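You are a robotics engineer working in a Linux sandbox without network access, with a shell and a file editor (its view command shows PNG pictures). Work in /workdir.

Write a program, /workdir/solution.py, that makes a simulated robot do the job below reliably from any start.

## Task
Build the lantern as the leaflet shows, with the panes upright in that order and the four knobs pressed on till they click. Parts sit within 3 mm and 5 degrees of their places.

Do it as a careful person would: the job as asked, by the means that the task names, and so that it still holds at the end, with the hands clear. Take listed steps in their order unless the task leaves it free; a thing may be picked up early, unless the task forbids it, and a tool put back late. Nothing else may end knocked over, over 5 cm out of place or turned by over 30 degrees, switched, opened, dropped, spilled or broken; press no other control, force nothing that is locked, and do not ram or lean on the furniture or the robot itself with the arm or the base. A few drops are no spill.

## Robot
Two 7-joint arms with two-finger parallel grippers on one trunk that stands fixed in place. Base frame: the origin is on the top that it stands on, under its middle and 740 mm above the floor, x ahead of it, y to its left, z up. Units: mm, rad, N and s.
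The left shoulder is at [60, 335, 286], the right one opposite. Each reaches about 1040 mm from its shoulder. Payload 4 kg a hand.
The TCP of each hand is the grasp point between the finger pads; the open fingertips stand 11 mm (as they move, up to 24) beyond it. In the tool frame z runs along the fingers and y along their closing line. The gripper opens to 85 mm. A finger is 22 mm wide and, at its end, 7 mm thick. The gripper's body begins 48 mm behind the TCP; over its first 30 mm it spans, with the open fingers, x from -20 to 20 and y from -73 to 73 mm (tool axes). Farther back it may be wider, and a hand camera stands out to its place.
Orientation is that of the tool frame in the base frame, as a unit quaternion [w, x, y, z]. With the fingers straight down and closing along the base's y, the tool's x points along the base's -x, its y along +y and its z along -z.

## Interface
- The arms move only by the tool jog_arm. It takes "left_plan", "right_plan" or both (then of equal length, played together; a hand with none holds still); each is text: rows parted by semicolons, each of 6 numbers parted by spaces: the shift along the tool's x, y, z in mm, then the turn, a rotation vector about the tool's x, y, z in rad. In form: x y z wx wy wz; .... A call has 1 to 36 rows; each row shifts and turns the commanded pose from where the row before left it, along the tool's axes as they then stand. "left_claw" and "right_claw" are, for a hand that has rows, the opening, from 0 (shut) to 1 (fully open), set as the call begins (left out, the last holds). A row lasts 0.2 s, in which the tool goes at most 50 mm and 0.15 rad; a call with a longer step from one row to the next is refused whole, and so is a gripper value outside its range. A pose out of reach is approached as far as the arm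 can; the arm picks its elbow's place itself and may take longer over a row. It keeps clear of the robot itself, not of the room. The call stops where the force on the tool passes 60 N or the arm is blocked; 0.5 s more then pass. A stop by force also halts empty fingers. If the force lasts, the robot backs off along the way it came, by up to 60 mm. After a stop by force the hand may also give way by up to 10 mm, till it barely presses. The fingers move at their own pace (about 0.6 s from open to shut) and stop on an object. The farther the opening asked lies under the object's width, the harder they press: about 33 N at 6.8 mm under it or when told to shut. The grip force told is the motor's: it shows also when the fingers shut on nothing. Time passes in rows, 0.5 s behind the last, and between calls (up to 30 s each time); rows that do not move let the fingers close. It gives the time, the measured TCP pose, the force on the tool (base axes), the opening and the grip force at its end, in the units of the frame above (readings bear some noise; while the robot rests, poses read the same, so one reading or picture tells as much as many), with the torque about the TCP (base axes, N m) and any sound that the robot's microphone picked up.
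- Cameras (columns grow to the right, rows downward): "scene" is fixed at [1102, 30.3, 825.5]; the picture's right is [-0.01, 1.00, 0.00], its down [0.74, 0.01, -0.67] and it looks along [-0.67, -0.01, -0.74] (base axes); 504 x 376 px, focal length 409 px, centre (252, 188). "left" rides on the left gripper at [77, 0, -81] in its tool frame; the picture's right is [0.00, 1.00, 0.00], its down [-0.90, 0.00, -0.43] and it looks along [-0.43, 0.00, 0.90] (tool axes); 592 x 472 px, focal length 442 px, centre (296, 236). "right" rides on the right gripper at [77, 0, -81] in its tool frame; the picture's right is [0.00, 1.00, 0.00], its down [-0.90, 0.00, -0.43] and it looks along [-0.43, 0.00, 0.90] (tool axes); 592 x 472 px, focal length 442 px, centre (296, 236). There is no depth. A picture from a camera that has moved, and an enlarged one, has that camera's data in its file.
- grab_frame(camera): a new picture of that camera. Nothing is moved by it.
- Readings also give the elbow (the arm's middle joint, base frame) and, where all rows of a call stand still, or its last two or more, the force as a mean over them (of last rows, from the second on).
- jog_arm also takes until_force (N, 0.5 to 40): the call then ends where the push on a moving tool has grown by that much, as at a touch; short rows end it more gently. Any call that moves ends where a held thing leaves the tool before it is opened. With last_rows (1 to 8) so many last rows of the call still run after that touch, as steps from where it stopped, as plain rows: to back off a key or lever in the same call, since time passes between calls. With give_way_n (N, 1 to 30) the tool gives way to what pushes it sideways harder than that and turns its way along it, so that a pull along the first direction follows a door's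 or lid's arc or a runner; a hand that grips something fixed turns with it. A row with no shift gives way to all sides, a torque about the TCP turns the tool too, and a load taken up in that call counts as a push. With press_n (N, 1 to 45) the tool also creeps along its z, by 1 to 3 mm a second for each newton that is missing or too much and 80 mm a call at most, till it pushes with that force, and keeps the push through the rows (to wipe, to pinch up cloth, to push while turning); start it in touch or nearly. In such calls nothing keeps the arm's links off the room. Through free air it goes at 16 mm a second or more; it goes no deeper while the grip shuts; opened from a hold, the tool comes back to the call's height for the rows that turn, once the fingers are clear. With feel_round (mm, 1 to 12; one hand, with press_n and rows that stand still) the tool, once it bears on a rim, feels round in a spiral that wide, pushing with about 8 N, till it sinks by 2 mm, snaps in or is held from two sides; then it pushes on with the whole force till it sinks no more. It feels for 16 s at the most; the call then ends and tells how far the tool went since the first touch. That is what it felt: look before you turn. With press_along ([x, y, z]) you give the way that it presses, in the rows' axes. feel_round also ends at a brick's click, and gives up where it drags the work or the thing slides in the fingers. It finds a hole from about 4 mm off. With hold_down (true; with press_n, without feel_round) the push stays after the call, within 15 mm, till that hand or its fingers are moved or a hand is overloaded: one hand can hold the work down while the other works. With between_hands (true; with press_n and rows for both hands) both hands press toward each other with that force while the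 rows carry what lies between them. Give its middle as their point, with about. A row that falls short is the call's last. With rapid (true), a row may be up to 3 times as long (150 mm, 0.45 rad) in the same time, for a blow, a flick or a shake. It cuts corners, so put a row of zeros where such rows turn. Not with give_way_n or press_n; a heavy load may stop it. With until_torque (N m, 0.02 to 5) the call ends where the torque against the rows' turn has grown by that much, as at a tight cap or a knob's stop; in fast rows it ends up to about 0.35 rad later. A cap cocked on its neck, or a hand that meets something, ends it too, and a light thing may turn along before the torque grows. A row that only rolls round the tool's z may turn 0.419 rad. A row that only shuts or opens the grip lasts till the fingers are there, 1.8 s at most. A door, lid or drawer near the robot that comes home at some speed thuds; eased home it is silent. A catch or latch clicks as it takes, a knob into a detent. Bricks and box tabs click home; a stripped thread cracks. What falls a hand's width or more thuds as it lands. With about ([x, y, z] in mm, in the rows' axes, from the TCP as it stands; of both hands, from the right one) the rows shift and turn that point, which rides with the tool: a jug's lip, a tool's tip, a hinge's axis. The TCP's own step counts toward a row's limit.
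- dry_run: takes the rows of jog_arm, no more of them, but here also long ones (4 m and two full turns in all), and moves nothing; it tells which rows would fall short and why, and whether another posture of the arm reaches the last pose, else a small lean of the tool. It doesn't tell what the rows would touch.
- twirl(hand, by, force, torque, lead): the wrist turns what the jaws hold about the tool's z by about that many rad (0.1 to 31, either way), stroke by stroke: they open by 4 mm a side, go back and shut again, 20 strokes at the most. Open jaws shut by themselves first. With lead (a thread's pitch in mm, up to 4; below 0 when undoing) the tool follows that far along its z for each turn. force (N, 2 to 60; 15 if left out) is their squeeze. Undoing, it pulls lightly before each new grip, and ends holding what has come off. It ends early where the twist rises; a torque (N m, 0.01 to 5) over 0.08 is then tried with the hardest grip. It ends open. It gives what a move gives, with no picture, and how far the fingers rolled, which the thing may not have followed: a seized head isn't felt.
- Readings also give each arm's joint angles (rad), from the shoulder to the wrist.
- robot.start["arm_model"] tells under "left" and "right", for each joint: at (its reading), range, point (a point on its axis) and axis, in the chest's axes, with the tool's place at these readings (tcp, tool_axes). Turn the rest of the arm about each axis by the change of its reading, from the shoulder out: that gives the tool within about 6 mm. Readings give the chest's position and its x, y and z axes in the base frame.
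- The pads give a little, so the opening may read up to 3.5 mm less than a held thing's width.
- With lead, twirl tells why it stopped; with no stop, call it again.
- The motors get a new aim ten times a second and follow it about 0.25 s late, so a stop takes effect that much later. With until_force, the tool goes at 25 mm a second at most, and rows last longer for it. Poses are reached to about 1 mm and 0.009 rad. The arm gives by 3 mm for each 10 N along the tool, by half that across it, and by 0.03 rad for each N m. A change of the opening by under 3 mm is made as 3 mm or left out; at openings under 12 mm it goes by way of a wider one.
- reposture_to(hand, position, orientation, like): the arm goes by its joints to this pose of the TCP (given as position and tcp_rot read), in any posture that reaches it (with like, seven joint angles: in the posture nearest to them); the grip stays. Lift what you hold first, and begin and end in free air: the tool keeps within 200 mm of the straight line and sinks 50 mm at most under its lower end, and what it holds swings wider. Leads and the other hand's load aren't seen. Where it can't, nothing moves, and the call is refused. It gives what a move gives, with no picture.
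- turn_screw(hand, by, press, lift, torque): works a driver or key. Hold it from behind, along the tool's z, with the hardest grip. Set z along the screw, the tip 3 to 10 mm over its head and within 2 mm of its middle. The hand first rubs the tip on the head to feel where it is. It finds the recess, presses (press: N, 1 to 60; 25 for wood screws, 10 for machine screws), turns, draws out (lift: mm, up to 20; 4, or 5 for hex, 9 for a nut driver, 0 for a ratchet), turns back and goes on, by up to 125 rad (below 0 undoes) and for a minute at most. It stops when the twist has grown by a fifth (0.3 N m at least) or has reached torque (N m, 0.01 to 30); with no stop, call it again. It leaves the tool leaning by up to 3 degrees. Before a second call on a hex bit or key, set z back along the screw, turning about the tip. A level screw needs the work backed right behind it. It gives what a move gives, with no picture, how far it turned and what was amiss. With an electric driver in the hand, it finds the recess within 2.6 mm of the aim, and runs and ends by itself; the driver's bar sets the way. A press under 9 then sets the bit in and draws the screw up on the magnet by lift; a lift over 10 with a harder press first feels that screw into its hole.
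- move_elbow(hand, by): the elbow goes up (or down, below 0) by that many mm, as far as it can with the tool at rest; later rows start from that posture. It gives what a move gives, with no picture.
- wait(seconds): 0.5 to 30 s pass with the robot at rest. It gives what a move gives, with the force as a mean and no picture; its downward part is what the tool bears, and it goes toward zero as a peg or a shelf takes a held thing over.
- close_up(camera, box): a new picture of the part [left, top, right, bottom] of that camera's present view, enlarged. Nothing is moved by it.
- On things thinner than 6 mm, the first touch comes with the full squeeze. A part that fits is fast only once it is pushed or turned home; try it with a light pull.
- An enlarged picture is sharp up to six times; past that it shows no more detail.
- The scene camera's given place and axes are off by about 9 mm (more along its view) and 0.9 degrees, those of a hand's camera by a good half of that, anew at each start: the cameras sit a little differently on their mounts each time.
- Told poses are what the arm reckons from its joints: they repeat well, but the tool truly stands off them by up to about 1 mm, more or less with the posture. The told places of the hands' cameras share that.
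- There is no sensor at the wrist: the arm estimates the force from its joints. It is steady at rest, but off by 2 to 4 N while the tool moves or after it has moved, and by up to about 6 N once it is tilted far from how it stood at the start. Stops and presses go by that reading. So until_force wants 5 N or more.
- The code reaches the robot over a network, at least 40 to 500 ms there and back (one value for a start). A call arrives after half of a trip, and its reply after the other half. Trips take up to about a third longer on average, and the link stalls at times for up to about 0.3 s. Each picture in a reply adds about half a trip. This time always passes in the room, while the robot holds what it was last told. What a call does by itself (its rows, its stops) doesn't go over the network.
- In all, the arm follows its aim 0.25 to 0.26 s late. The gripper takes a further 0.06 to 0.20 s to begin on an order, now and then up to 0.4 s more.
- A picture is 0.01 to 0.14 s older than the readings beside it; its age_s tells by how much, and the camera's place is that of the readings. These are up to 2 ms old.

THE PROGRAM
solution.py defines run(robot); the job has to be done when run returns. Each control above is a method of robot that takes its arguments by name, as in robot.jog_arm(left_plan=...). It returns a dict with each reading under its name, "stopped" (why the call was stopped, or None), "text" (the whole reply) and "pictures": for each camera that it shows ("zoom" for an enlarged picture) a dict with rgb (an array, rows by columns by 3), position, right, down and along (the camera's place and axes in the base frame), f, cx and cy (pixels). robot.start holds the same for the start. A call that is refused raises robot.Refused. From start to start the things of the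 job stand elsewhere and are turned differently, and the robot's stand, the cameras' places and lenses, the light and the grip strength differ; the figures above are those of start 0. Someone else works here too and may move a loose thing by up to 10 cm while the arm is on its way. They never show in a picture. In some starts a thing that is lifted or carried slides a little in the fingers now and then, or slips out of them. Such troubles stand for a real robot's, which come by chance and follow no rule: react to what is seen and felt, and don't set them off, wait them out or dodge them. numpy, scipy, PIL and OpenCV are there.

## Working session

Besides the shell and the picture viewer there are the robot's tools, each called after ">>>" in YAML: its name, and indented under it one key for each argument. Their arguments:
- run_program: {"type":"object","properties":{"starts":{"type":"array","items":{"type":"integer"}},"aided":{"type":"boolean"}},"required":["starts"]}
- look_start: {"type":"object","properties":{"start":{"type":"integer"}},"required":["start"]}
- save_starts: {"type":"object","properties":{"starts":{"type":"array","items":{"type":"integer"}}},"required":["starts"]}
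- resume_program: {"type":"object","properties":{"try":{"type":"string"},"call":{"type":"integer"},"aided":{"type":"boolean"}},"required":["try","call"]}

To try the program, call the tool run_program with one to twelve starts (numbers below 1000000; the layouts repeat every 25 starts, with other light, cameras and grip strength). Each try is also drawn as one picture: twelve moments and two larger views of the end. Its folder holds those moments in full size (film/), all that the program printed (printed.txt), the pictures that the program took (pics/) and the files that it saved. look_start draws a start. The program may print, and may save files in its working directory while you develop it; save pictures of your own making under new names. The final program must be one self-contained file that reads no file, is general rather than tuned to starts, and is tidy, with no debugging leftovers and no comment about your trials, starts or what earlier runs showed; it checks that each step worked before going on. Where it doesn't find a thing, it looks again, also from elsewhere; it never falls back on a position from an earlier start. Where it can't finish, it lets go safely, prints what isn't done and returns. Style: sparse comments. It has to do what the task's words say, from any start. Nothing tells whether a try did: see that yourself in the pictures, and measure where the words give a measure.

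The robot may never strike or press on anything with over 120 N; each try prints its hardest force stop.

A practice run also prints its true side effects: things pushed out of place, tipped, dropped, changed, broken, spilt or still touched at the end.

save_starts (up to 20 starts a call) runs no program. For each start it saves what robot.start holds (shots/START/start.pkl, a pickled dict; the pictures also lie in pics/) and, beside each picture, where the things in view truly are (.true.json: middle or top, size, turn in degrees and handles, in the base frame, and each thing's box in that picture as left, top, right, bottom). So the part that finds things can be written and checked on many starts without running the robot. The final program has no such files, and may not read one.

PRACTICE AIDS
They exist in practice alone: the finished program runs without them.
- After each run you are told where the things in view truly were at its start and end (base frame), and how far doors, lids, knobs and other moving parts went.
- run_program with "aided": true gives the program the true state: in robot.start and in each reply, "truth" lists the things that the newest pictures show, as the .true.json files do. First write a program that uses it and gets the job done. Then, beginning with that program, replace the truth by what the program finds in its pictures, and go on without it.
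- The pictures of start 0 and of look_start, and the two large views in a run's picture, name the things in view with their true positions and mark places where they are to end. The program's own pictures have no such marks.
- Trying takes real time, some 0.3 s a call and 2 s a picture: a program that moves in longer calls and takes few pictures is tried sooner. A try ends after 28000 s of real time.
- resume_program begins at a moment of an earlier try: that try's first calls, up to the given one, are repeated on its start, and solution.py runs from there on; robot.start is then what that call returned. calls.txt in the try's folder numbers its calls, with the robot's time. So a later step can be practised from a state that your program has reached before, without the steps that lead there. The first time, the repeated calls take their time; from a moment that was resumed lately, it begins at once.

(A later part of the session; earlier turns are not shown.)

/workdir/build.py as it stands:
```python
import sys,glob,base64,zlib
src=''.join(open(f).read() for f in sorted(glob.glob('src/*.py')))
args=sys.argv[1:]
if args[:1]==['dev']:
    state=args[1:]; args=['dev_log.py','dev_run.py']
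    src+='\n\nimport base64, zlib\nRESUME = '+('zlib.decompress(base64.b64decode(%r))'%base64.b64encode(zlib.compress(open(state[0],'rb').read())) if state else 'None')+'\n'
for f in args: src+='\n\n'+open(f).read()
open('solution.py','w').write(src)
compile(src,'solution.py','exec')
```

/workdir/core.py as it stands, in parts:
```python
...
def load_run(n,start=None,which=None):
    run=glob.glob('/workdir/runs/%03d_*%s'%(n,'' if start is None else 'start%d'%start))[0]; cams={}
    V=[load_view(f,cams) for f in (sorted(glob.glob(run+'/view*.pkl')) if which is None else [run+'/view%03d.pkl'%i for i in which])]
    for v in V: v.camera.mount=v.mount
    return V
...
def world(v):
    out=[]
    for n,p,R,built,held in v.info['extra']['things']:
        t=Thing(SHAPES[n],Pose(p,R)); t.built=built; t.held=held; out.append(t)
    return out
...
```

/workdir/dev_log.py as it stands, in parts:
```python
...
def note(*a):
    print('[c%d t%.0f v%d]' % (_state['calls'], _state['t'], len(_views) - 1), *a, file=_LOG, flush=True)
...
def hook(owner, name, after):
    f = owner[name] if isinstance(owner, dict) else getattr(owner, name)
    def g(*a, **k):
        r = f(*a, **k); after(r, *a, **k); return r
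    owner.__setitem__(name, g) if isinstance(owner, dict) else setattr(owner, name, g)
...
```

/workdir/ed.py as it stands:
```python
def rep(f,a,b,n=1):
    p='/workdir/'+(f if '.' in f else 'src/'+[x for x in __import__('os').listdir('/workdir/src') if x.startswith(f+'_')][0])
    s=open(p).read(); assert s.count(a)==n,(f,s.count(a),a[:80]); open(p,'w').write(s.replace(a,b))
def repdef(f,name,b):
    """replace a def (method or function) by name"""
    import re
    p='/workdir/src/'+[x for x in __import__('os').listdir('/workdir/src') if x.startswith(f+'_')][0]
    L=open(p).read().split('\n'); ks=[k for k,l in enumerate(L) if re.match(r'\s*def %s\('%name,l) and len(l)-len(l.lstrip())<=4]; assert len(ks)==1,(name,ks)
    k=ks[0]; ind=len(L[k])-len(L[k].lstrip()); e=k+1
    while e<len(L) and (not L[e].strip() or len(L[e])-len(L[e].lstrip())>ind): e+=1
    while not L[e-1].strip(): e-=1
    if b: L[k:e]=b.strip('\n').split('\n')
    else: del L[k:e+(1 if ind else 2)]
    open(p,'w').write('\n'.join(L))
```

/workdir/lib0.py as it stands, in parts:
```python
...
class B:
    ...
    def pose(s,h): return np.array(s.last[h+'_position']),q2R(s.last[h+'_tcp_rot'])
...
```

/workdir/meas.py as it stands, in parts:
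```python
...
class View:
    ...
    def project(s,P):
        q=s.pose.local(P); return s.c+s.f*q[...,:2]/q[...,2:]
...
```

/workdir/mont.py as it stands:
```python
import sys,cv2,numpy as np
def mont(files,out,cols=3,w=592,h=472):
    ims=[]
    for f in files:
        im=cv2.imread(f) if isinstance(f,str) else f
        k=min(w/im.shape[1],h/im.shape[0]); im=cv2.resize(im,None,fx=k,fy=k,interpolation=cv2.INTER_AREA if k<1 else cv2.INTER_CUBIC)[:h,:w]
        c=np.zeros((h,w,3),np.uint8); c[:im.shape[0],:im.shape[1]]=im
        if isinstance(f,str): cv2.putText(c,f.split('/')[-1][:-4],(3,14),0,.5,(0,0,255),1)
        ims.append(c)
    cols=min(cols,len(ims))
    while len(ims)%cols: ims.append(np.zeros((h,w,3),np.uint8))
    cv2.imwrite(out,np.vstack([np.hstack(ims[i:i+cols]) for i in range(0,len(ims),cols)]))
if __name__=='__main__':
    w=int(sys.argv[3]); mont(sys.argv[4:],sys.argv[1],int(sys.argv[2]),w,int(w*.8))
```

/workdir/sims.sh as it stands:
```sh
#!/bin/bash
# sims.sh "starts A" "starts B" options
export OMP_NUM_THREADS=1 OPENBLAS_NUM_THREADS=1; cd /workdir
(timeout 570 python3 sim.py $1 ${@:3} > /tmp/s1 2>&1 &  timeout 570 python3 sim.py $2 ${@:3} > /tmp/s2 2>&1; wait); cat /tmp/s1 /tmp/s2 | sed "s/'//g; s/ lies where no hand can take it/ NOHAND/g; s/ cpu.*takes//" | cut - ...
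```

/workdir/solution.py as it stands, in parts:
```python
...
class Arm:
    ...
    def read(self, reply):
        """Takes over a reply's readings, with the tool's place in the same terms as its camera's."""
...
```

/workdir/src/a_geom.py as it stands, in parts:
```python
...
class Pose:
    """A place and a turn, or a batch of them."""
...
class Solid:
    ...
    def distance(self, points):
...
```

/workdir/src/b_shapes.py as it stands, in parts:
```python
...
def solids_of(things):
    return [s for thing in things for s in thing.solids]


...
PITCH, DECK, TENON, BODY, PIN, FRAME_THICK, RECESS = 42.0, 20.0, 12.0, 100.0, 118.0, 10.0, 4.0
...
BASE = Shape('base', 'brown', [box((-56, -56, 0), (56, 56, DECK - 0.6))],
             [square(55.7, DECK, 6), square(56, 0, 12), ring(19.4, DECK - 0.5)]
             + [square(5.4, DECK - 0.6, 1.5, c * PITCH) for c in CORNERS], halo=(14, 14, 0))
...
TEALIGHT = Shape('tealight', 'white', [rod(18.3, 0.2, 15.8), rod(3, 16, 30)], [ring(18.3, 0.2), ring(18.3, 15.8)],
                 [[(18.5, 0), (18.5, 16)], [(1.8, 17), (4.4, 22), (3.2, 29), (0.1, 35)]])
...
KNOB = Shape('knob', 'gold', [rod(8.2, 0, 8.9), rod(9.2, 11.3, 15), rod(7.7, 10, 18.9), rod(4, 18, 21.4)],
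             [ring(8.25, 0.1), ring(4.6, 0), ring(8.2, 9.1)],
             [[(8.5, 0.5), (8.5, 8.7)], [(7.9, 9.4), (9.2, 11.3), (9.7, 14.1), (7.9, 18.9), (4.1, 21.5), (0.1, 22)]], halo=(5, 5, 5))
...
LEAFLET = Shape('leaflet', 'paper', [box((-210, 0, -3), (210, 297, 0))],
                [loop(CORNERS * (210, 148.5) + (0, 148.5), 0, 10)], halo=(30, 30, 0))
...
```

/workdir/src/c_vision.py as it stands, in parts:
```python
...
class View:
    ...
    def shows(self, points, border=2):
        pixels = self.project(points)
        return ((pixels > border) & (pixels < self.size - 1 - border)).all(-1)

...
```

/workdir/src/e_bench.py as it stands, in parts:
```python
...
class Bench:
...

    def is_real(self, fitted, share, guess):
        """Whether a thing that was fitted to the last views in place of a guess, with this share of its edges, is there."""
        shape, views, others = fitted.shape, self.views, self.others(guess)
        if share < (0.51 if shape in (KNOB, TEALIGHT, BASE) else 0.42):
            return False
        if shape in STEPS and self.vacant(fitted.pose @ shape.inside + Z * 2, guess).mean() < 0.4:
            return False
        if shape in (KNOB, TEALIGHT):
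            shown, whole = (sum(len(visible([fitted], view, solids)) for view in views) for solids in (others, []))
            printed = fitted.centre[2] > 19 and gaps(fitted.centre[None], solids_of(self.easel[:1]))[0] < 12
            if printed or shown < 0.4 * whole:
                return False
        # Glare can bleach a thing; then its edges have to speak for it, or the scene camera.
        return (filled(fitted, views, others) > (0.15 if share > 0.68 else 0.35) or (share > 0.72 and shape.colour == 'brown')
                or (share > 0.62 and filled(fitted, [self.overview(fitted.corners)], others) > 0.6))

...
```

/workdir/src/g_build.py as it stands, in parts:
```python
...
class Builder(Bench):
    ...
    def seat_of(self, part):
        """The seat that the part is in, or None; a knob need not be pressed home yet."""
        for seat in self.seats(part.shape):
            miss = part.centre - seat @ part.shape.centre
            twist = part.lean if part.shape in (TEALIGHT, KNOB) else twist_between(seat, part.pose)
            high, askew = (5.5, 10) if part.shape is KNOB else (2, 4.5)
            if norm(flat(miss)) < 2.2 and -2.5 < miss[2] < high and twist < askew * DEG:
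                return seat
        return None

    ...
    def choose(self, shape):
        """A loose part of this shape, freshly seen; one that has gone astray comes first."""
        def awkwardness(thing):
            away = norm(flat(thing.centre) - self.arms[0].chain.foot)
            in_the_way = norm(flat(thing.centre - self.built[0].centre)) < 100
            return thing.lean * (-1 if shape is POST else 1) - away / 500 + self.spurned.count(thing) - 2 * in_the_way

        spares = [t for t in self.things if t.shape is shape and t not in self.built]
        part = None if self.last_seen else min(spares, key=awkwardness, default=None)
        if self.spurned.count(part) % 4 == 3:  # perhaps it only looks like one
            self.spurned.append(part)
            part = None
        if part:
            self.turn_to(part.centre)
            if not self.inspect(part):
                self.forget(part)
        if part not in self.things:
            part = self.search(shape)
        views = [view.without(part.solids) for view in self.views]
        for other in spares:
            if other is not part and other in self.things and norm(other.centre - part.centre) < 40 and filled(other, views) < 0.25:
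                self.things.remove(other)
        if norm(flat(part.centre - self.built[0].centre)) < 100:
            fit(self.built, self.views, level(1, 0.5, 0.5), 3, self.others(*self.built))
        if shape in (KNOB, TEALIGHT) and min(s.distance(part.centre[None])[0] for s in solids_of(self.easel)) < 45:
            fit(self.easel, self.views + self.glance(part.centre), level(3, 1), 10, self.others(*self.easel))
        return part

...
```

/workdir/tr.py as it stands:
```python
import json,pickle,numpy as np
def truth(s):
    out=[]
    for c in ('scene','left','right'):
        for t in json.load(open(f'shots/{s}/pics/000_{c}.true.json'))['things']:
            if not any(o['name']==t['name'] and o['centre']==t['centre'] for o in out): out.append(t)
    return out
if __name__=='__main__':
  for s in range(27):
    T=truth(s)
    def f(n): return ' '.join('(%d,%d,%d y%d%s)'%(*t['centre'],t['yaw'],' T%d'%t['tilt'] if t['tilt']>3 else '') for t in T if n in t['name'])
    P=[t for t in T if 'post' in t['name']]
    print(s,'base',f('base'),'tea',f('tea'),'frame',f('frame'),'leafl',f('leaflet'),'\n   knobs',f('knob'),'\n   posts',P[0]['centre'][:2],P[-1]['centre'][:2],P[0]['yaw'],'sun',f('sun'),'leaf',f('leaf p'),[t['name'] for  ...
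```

```bash
cd /workdir; python3 - <<'E'
from ed import *
rep('e','''    def is_real(self, fitted, share, guess):''','''    def by_easel(self, thing):
        return any(solid.distance(thing.centre[None])[0] < 45 for solid in solids_of(self.easel))

    def is_real(self, fitted, share, guess):''')
rep('e',"if share < (0.51 if shape in (KNOB, TEALIGHT, BASE) else 0.42):","if share < {BASE: 0.51, KNOB: 0.51, TEALIGHT: 0.56 if self.by_easel(fitted) else 0.45}.get(shape, 0.42):")
rep('g',"if shape in (KNOB, TEALIGHT) and min(s.distance(part.centre[None])[0] for s in solids_of(self.easel)) < 45:","if shape in (KNOB, TEALIGHT) and self.by_easel(part):")
rep('g',"-2.5 < miss[2] < high","-4 < miss[2] < high")
E
sed -n 140,240p src/a_geom.py; cat src/b_shapes.py; awk 'length>135' src/*.py | wc -l;  awk '{print length}' src/*.py | sort -n | tail -3
```

```text
    def grown(self, by):
        return Solid(self.kind, self.pose, self.half + by)

    def distance(self, points):
        q = self.pose.local(points)
        if self.kind == 'ball':
            return norm(q, axis=1) - self.half[0]
        if self.kind == 'rod':
            d = np.c_[norm(q[:, :2], axis=1), abs(q[:, 2])] - self.half[1:]
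        else:
            d = abs(q) - self.half
        return norm(np.maximum(d, 0), axis=1) + np.minimum(d.max(1), 0)

    def hides(self, points, eye):
        half = self.half - 0.08
        q = self.pose.local(points)
        d = self.pose.local(eye) - q + 1e-7
        a, b = (-half - q) / d, (half - q) / d
        enter, leave = np.minimum(a, b).max(1), np.maximum(a, b).min(1)
        if self.kind != 'box':
            k = 3 if self.kind == 'ball' else 2
            q, d = q[:, :k], d[:, :k]
            dd, qd = (d * d).sum(1), (q * d).sum(1)
            root = np.sqrt(np.maximum(qd ** 2 - dd * ((q * q).sum(1) - half[0] ** 2), 0))
            enter, leave = np.maximum(enter, (-qd - root) / dd), np.minimum(leave, (root - qd) / dd)
        return np.maximum(enter, 0) < np.minimum(leave, 1)


def box(low, high):
    low, high = np.array(low, float), np.array(high, float)
    return Solid('box', (low + high) / 2, abs(high - low) / 2)


def rod(radius, low, high, x=0.0, y=0.0):
    return Solid('rod', (x, y, (low + high) / 2), (radius, radius, (high - low) / 2))


def ball(radius, centre):
    return Solid('ball', centre, (radius,) * 3)


def hidden(points, eye, solids):
    out = np.zeros(len(points), bool)
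    rays = unit(points - eye)
    for solid in solids:
        away = solid.pose.p - eye
        near = ~out & (away @ away - (rays @ away) ** 2 < solid.half @ solid.half)
        if near.any():
            out[near] = solid.hides(points[near], eye)
    return out


# Edges are rows of a point and the edge's direction there.
def line(a, b, step):
    a, b = np.array(a, float), np.array(b, float)
    n = max(2, int(norm(b - a) / step))
    return np.c_[a + np.outer((np.arange(n) + 1) / (n + 1), b - a), np.tile(unit(b - a), (n, 1))]


def loop(corners, z, step):
    return np.vstack([line((*a, z), (*b, z), step) for a, b in zip(corners, np.roll(corners, -1, 0))])


def square(half, z, step, centre=(0, 0)):
    return loop(CORNERS * half + centre, z, step)


def ring(radius, z, centre=(0, 0)):
    angles = np.linspace(0, 2 * np.pi, int(16 + 2.5 * radius), endpoint=False)
    c, s = np.cos(angles), np.sin(angles)
    return np.c_[centre[0] + radius * c, centre[1] + radius * s, z + 0 * c, -s, c, 0 * c]


def moved(edges, pose):
    return np.c_[pose @ edges[:, :3], edges[:, 3:] @ pose.R.T]


def contour(profile, eye):
    """The outline that a body of revolution, given as (radius, height) pairs, shows to eye."""
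    profile = np.array(profile, float)
    normals = unit(np.diff(profile, axis=0)[:, ::-1] * (1, -1))
    out = [np.zeros((0, 6))]
    for k, ((r, z), (r2, z2), (nr, nz)) in enumerate(zip(profile, profile[1:], normals)):
        cos = (r - nz * (eye[2] - z) / max(nr, 1e-6)) / max(norm(eye[:2]), 1e-6)
        if abs(cos) < 1:
            for side in (-1, 1):
                way = heading(bearing(eye) + side * np.arccos(cos))
                out.append(line(way * r + Z * z, way * r2 + Z * z2, 1.5))
        if k and normals[k - 1, 1] < nz:
            rim = ring(r, z)
            sight = np.c_[rim[:, :2] @ eye[:2] / r - r, eye[2] - rim[:, 2]]
            out.append(rim[(sight @ normals[k - 1]) * (sight @ normals[k]) < 0])
    return np.vstack(out)


# ---------------------------------------------------------------- the kit

class Shape:
    """What a thing is made of: solids, sharp edges, turned surfaces, and points that have or lack its colour."""

    def __init__(self, name, colour, solids, edges, lathes=(), halo=(7, 7, 7), cues=None):
        self.name, self.colour, self.solids, self.lathes = name, colour, solids, lathes
        self.edges = np.vstack(edges)
        self.hull = np.vstack([self.edges] + [ring(r, z)[::3] for profile in lathes for r, z in profile])[:, :3]
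        cube = np.array(list(itertools.product((-1, 1), repeat=3)))
        self.corners = np.vstack([s.pose @ (cube * s.half) for s in solids])
        low, high = self.corners.min(0), self.corners.max(0)
        self.centre, self.radius = (low + high) / 2, norm(high - low) / 2
        if cues is None:
            cloud = rng.uniform(low - halo, high + halo, (20000, 3))
            gap = np.min([s.distance(cloud) for s in solids], axis=0) / max(halo)
            cues = {(colour, 1): cloud[gap < 0][:150], (colour, -1): cloud[(gap > 0.5) & (gap < 1)][:150]}
        self.cues, self.inside = cues, cues[colour, 1]

    def outline(self, eye):
        return np.vstack([self.edges] + [contour(profile, eye) for profile in self.lathes])


class Thing:
    def __init__(self, shape, pose):
        self.shape, self.pose = shape, pose

    centre = property(lambda self: self.pose @ self.shape.centre)
    corners = property(lambda self: self.pose @ self.shape.corners)
    solids = property(lambda self: [s.at(self.pose) for s in self.shape.solids])
    lean = property(lambda self: between(self.pose.z, Z))


def solids_of(things):
    return [s for thing in things for s in thing.solids]


def copies(things, change=Pose()):
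    return [Thing(t.shape, change @ t.pose) for t in things]


def displace(things, change):
    for thing in things:
        thing.pose = change @ thing.pose


def assembly(name, colour, things):
    keys = sorted({key for t in things for key in t.shape.cues})
    cues = {key: rng.permutation(np.vstack([t.pose @ t.shape.cues[key] for t in things if key in t.shape.cues]))
            for key in keys}
    edges = [moved(t.shape.edges[::4 if k else 1], t.pose) for k, t in enumerate(things)]
    return Shape(name, colour, solids_of(things), edges, cues=cues)


def pane(name, colour):
    rim = CORNERS * (37.5, 1.5)
    return Shape(name, colour, [box((-37.5, -1.5, 0), (37.5, 1.5, 99))],
                 [loop(rim, z, 4) for z in (0, 99)] + [line((*c, 0), (*c, 99), 4) for c in rim]
                 + [line((x, -1.2, z), (x, 1.2, z), 0.4) for x in (-37.5, 37.5) for z in (0, 99)], halo=(12, 0, 12))


PITCH, DECK, TENON, BODY, PIN, FRAME_THICK, RECESS = 42.0, 20.0, 12.0, 100.0, 118.0, 10.0, 4.0
QUARTERS = spins(4)

BASE = Shape('base', 'brown', [box((-56, -56, 0), (56, 56, DECK - 0.6))],
             [square(55.7, DECK, 6), square(56, 0, 12), ring(19.4, DECK - 0.5)]
             + [square(5.4, DECK - 0.6, 1.5, c * PITCH) for c in CORNERS], halo=(14, 14, 0))

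SECTION = np.array([(-8, -8), (8, -8), (8, -2.15), (4, -2.15), (4, 2.15), (8, 2.15), (8, 8),
                    (2.15, 8), (2.15, 4), (-2.15, 4), (-2.15, 8), (-8, 8)]).clip(-7.92, 7.92)
POST = Shape('post', 'tan',
             [box((-7.92, -7.92, 0), (x, y, BODY)) for x, y in ((7.92, -2.15), (4, 4), (-2.15, 7.92))]
             + [box((2.15, 2.15, 0), (7.92, 7.92, BODY)), box((-5, -5, -TENON), (5, 5, 0)), rod(3.5, BODY, PIN - 1.2)],
             [loop(SECTION, 0, 1.5), loop(SECTION, BODY, 1), square(5, -TENON, 1), ring(2.3, PIN)]
             + [line((*c, 0), (*c, BODY), 5) for c in SECTION if abs(c).max() > 7],
             [[(3.5, BODY), (3.5, PIN - 1.2), (2.3, PIN)]])

FRAME = Shape('frame', 'brown',
              [box((-56, 32, 0), (56, 56, FRAME_THICK)).at(quarter) for quarter in QUARTERS],
              [square(half, z, step) for half in (56, 32) for z, step in ((0, 8), (FRAME_THICK, 4))]
              + [ring(4.1, FRAME_THICK, c * PITCH) for c in CORNERS], halo=(12, 12, 0))

TEALIGHT = Shape('tealight', 'white', [rod(18.3, 0.2, 15.8), rod(3, 16, 30)], [ring(18.3, 0.2), ring(18.3, 15.8)],
                 [[(18.5, 0), (18.5, 16)], [(1.8, 17), (4.4, 22), (3.2, 29), (0.1, 35)]])

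KNOB_HEIGHT = 22.0
KNOB = Shape('knob', 'gold', [rod(8.2, 0, 8.9), rod(9.2, 11.3, 15), rod(7.7, 10, 18.9), rod(4, 18, 21.4)],
             [ring(8.25, 0.1), ring(4.6, 0), ring(8.2, 9.1)],
             [[(8.5, 0.5), (8.5, 8.7)], [(7.9, 9.4), (9.2, 11.3), (9.7, 14.1), (7.9, 18.9), (4.1, 21.5), (0.1, 22)]], halo=(5, 5, 5))

# In the leaflet's order, anticlockwise from above.
PANES = [pane('blossom pane', 'pink'), pane('sun pane', 'yellow'), pane('leaf pane', 'green'), pane('snowflake pane', 'blue')]

# Spots (x, z) of a motif that are white, while those half a turn round are coloured. The other motifs have no top.
MARKS = {PANES[0]: [(0, 70), (0, 73), (22, 55), (14, 32)], PANES[2]: [(2, 75), (2, 79), (2, 82), (15, 69)]}
UPENDED = Pose(2 * PANES[0].centre) @ tilted(180)

HOLES = [Pose((x, 75, 16)) for x in (-78, -26, 26, 78)]
POST_BOARD = Shape('post board', 'board', [box((-110, -120, 0), (110, 120, 16))],
                   [loop(CORNERS * (110, 120), z, 5) for z in (0, 16)] + [moved(square(5.5, 0, 1.5), hole) for hole in HOLES],
                   halo=(20, 20, 0))
POST_RACK = assembly('post rack', 'tan', [Thing(POST_BOARD, Pose())] + [Thing(POST, hole) for hole in HOLES])

SLOTS = [Pose((-75, y, 9)) for y in (-87, -29, 29, 87)]
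PANE_BOARD = Shape('pane board', 'board', [box((-120, -120, 0), (120, 120, 9))]
                   + [box((-30, 2 * s, 0), (30, 8 * s, 16)).at(slot) for slot in SLOTS for s in (-1, 1)],
                   [square(120, z, 5) for z in (0, 9)]
                   + [moved(loop(CORNERS * (30, 3) + (0, y), 16, 4), slot) for slot in SLOTS for y in (-5, 5)], halo=(20, 20, 0))
PANE_RACK = assembly('pane rack', 'stained', [Thing(PANE_BOARD, Pose())] + [Thing(pane('pane', 'stained'), s) for s in SLOTS])

LEAFLET = Shape('leaflet', 'paper', [box((-210, 0, -3), (210, 297, 0))],
                [loop(CORNERS * (210, 148.5) + (0, 148.5), 0, 10)], halo=(30, 30, 0))
LEAFLET_REST = Pose((0, 0, 2), turn(X * 62 * DEG))
LEAFLET.cues['paper', 0.6] = rng.uniform((-210, 0, 0), (210, 297, 0), (150, 3))
LEAFLET.cues['paper', -0.7] = rng.uniform((15, 30, 0), (190, 100, 0), (150, 3))  # its two dark figures
STAND = Shape('stand', 'board', [box((-210, 0, 0), (210, 190, 3))]
              + [box((x - 2, 32 * k, 60 * k - 60), (x + 2, 205 - 26 * k, 60 * k)) for x in (-126, 126) for k in (1, 2, 3)],
              [loop(CORNERS * (210, 95) + (0, 95), 3, 10)] + [line((x, 179.5, 3), (x, 103, 180), 10) for x in (-126, 126)])

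STEPS = [TEALIGHT] + [POST] * 4 + PANES + [FRAME] + [KNOB] * 4

# Where the parts belong, in the base's frame.
POST_SEATS = [q @ Pose((-PITCH, -PITCH, DECK)) for q in QUARTERS]
PANE_SEATS = [q @ Pose((0, -PITCH, DECK)) for q in QUARTERS]
KNOB_SEATS = [seat.shifted(Z * (BODY + FRAME_THICK)) for seat in POST_SEATS]
FRAME_SEAT = Pose(Z * (DECK + BODY))
TEALIGHT_SEAT = Pose(Z * (DECK - RECESS))
3
136
137
140
```

```bash
cd /workdir; python3 build.py; python3 - <<'E'
import ast,re,collections
s=open('solution.py').read(); t=ast.parse(s)
names=set()
for n in ast.walk(t):
    if isinstance(n,(ast.FunctionDef,ast.ClassDef)): names.add(n.name)
    if isinstance(n,ast.Name) and isinstance(n.ctx,ast.Store): names.add(n.id)
    if isinstance(n,ast.Attribute) and isinstance(n.ctx,ast.Store): names.add(n.attr)
    if isinstance(n,ast.arg): names.add(n.arg)
    if isinstance(n,ast.alias): names.add((n.asname or n.name))
c=collections.Counter(re.findall(r'\w+',s))
print([n for n in names if c[n]<2])
E
grep -n "FRAME_SEAT" sim.py t*.py dev_*.py | head -3; ls v | head -60; ls -S runs/00*/pics/* 2>/dev/null | head -3
```

```text
['FRAME_SEAT', '__matmul__', '__getitem__', 'run']
0.txt
1.txt
a.png
b.png
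cal0.pkl
motifs.pkl
s1.txt
s2.txt
sc0.png
sc1.png
sc2.png
t3a.txt
t3b.txt
tj.pkl
```

```bash
cd /workdir; python3 - <<'E'
from ed import *
rep('b',"FRAME_SEAT = Pose(Z * (DECK + BODY))\n","")
E
python3 - <<'E'
from core import *
# rectify the leaflet from the best saved view
best=[]
for d in sorted(glob.glob('runs/038_*'))[:12]:
    s=int(d.split('start')[1]); V=load_run(38,s)
    L=[t for t in world(V[-1]) if t.shape is LEAFLET][0]
    C=L.pose@np.array([(-210,297,0),(210,297,0),(210,0,0),(-210,0,0.)])
    for i,v in enumerate(V):
        if (v.pose.p-L.centre)@L.pose.z>100 and v.shows(C,-15).all():
            best.append((cv2.contourArea(np.float32(v.project(C))),s,i,v,C))
best.sort(key=lambda b:-b[0]); print([b[:3] for b in best[:5]])
_,s,i,v,C=best[0]
H=cv2.getPerspectiveTransform(np.float32(v.project(C)),np.float32([(0,0),(1260,0),(1260,891),(0,891)]))
cv2.imwrite('v/a.png',cv2.warpPerspective(np.uint8(v.rgb*255)[:,:,::-1],H,(1260,891),flags=cv2.INTER_CUBIC))
E
```

```text
[(21035.787793061634, 196, 0), (20623.832568067533, 199, 0), (19465.9377101523, 195, 0), (19344.993854139, 203, 0), (18903.669883744733, 194, 0)]
```

View /workdir/v/a.png

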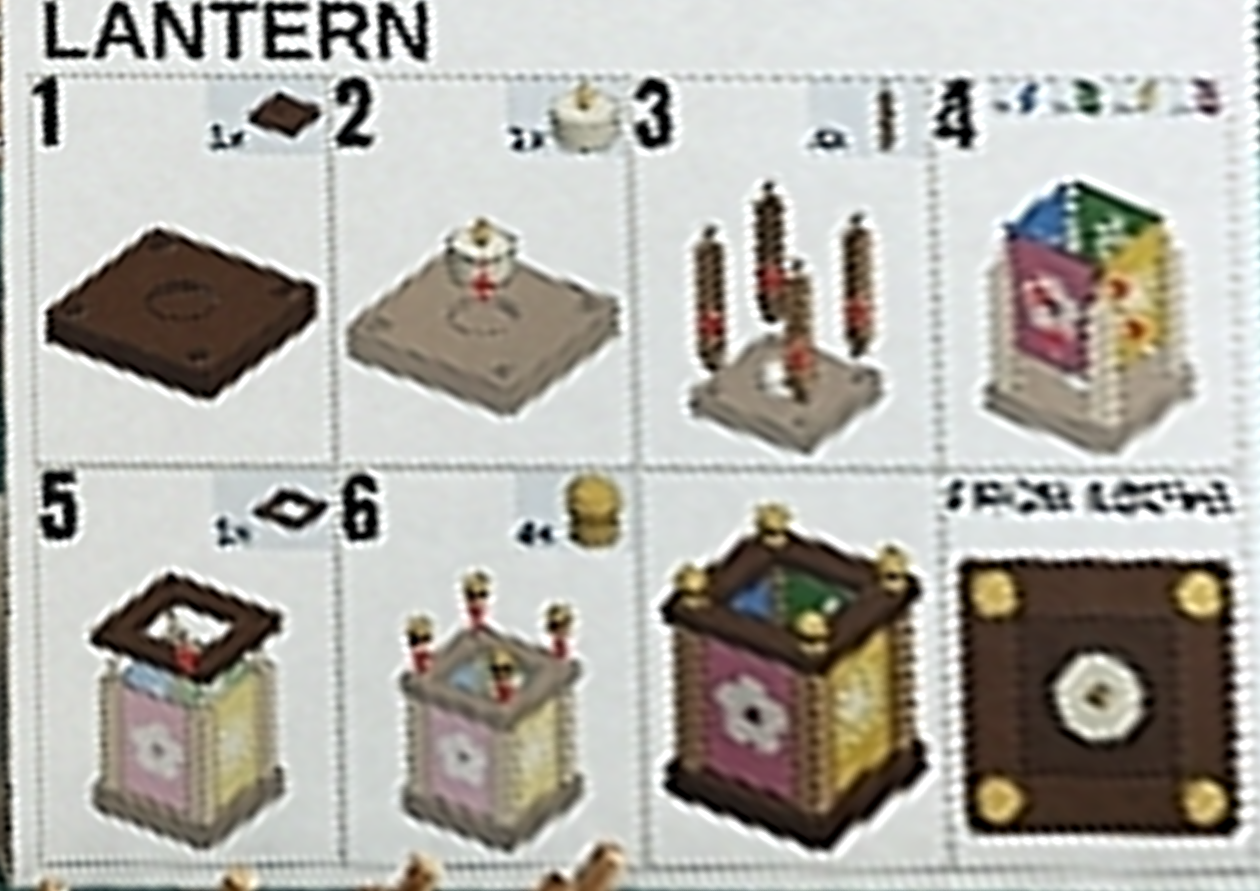

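```bash
cd /workdir; ./sims.sh "9" "22" ; rm -rf src_bak13; cp -r src src_bak13; cat >> dev_run.py <<'E'
hook(Arm, 'set_width', lambda r, a, w: 30 < w < 36.5 and not a.load and a.squeeze > 0.5 and note('  gentle', round(w, 1), a.width, a.squeeze, bool(r)))
E
python3 build.py dev
```

```text
9 ok t688 15 {tealight stop: 1, str1.4: 1}
22 ok t778 17 {tealight stop: 1, knob stop: 2}
```

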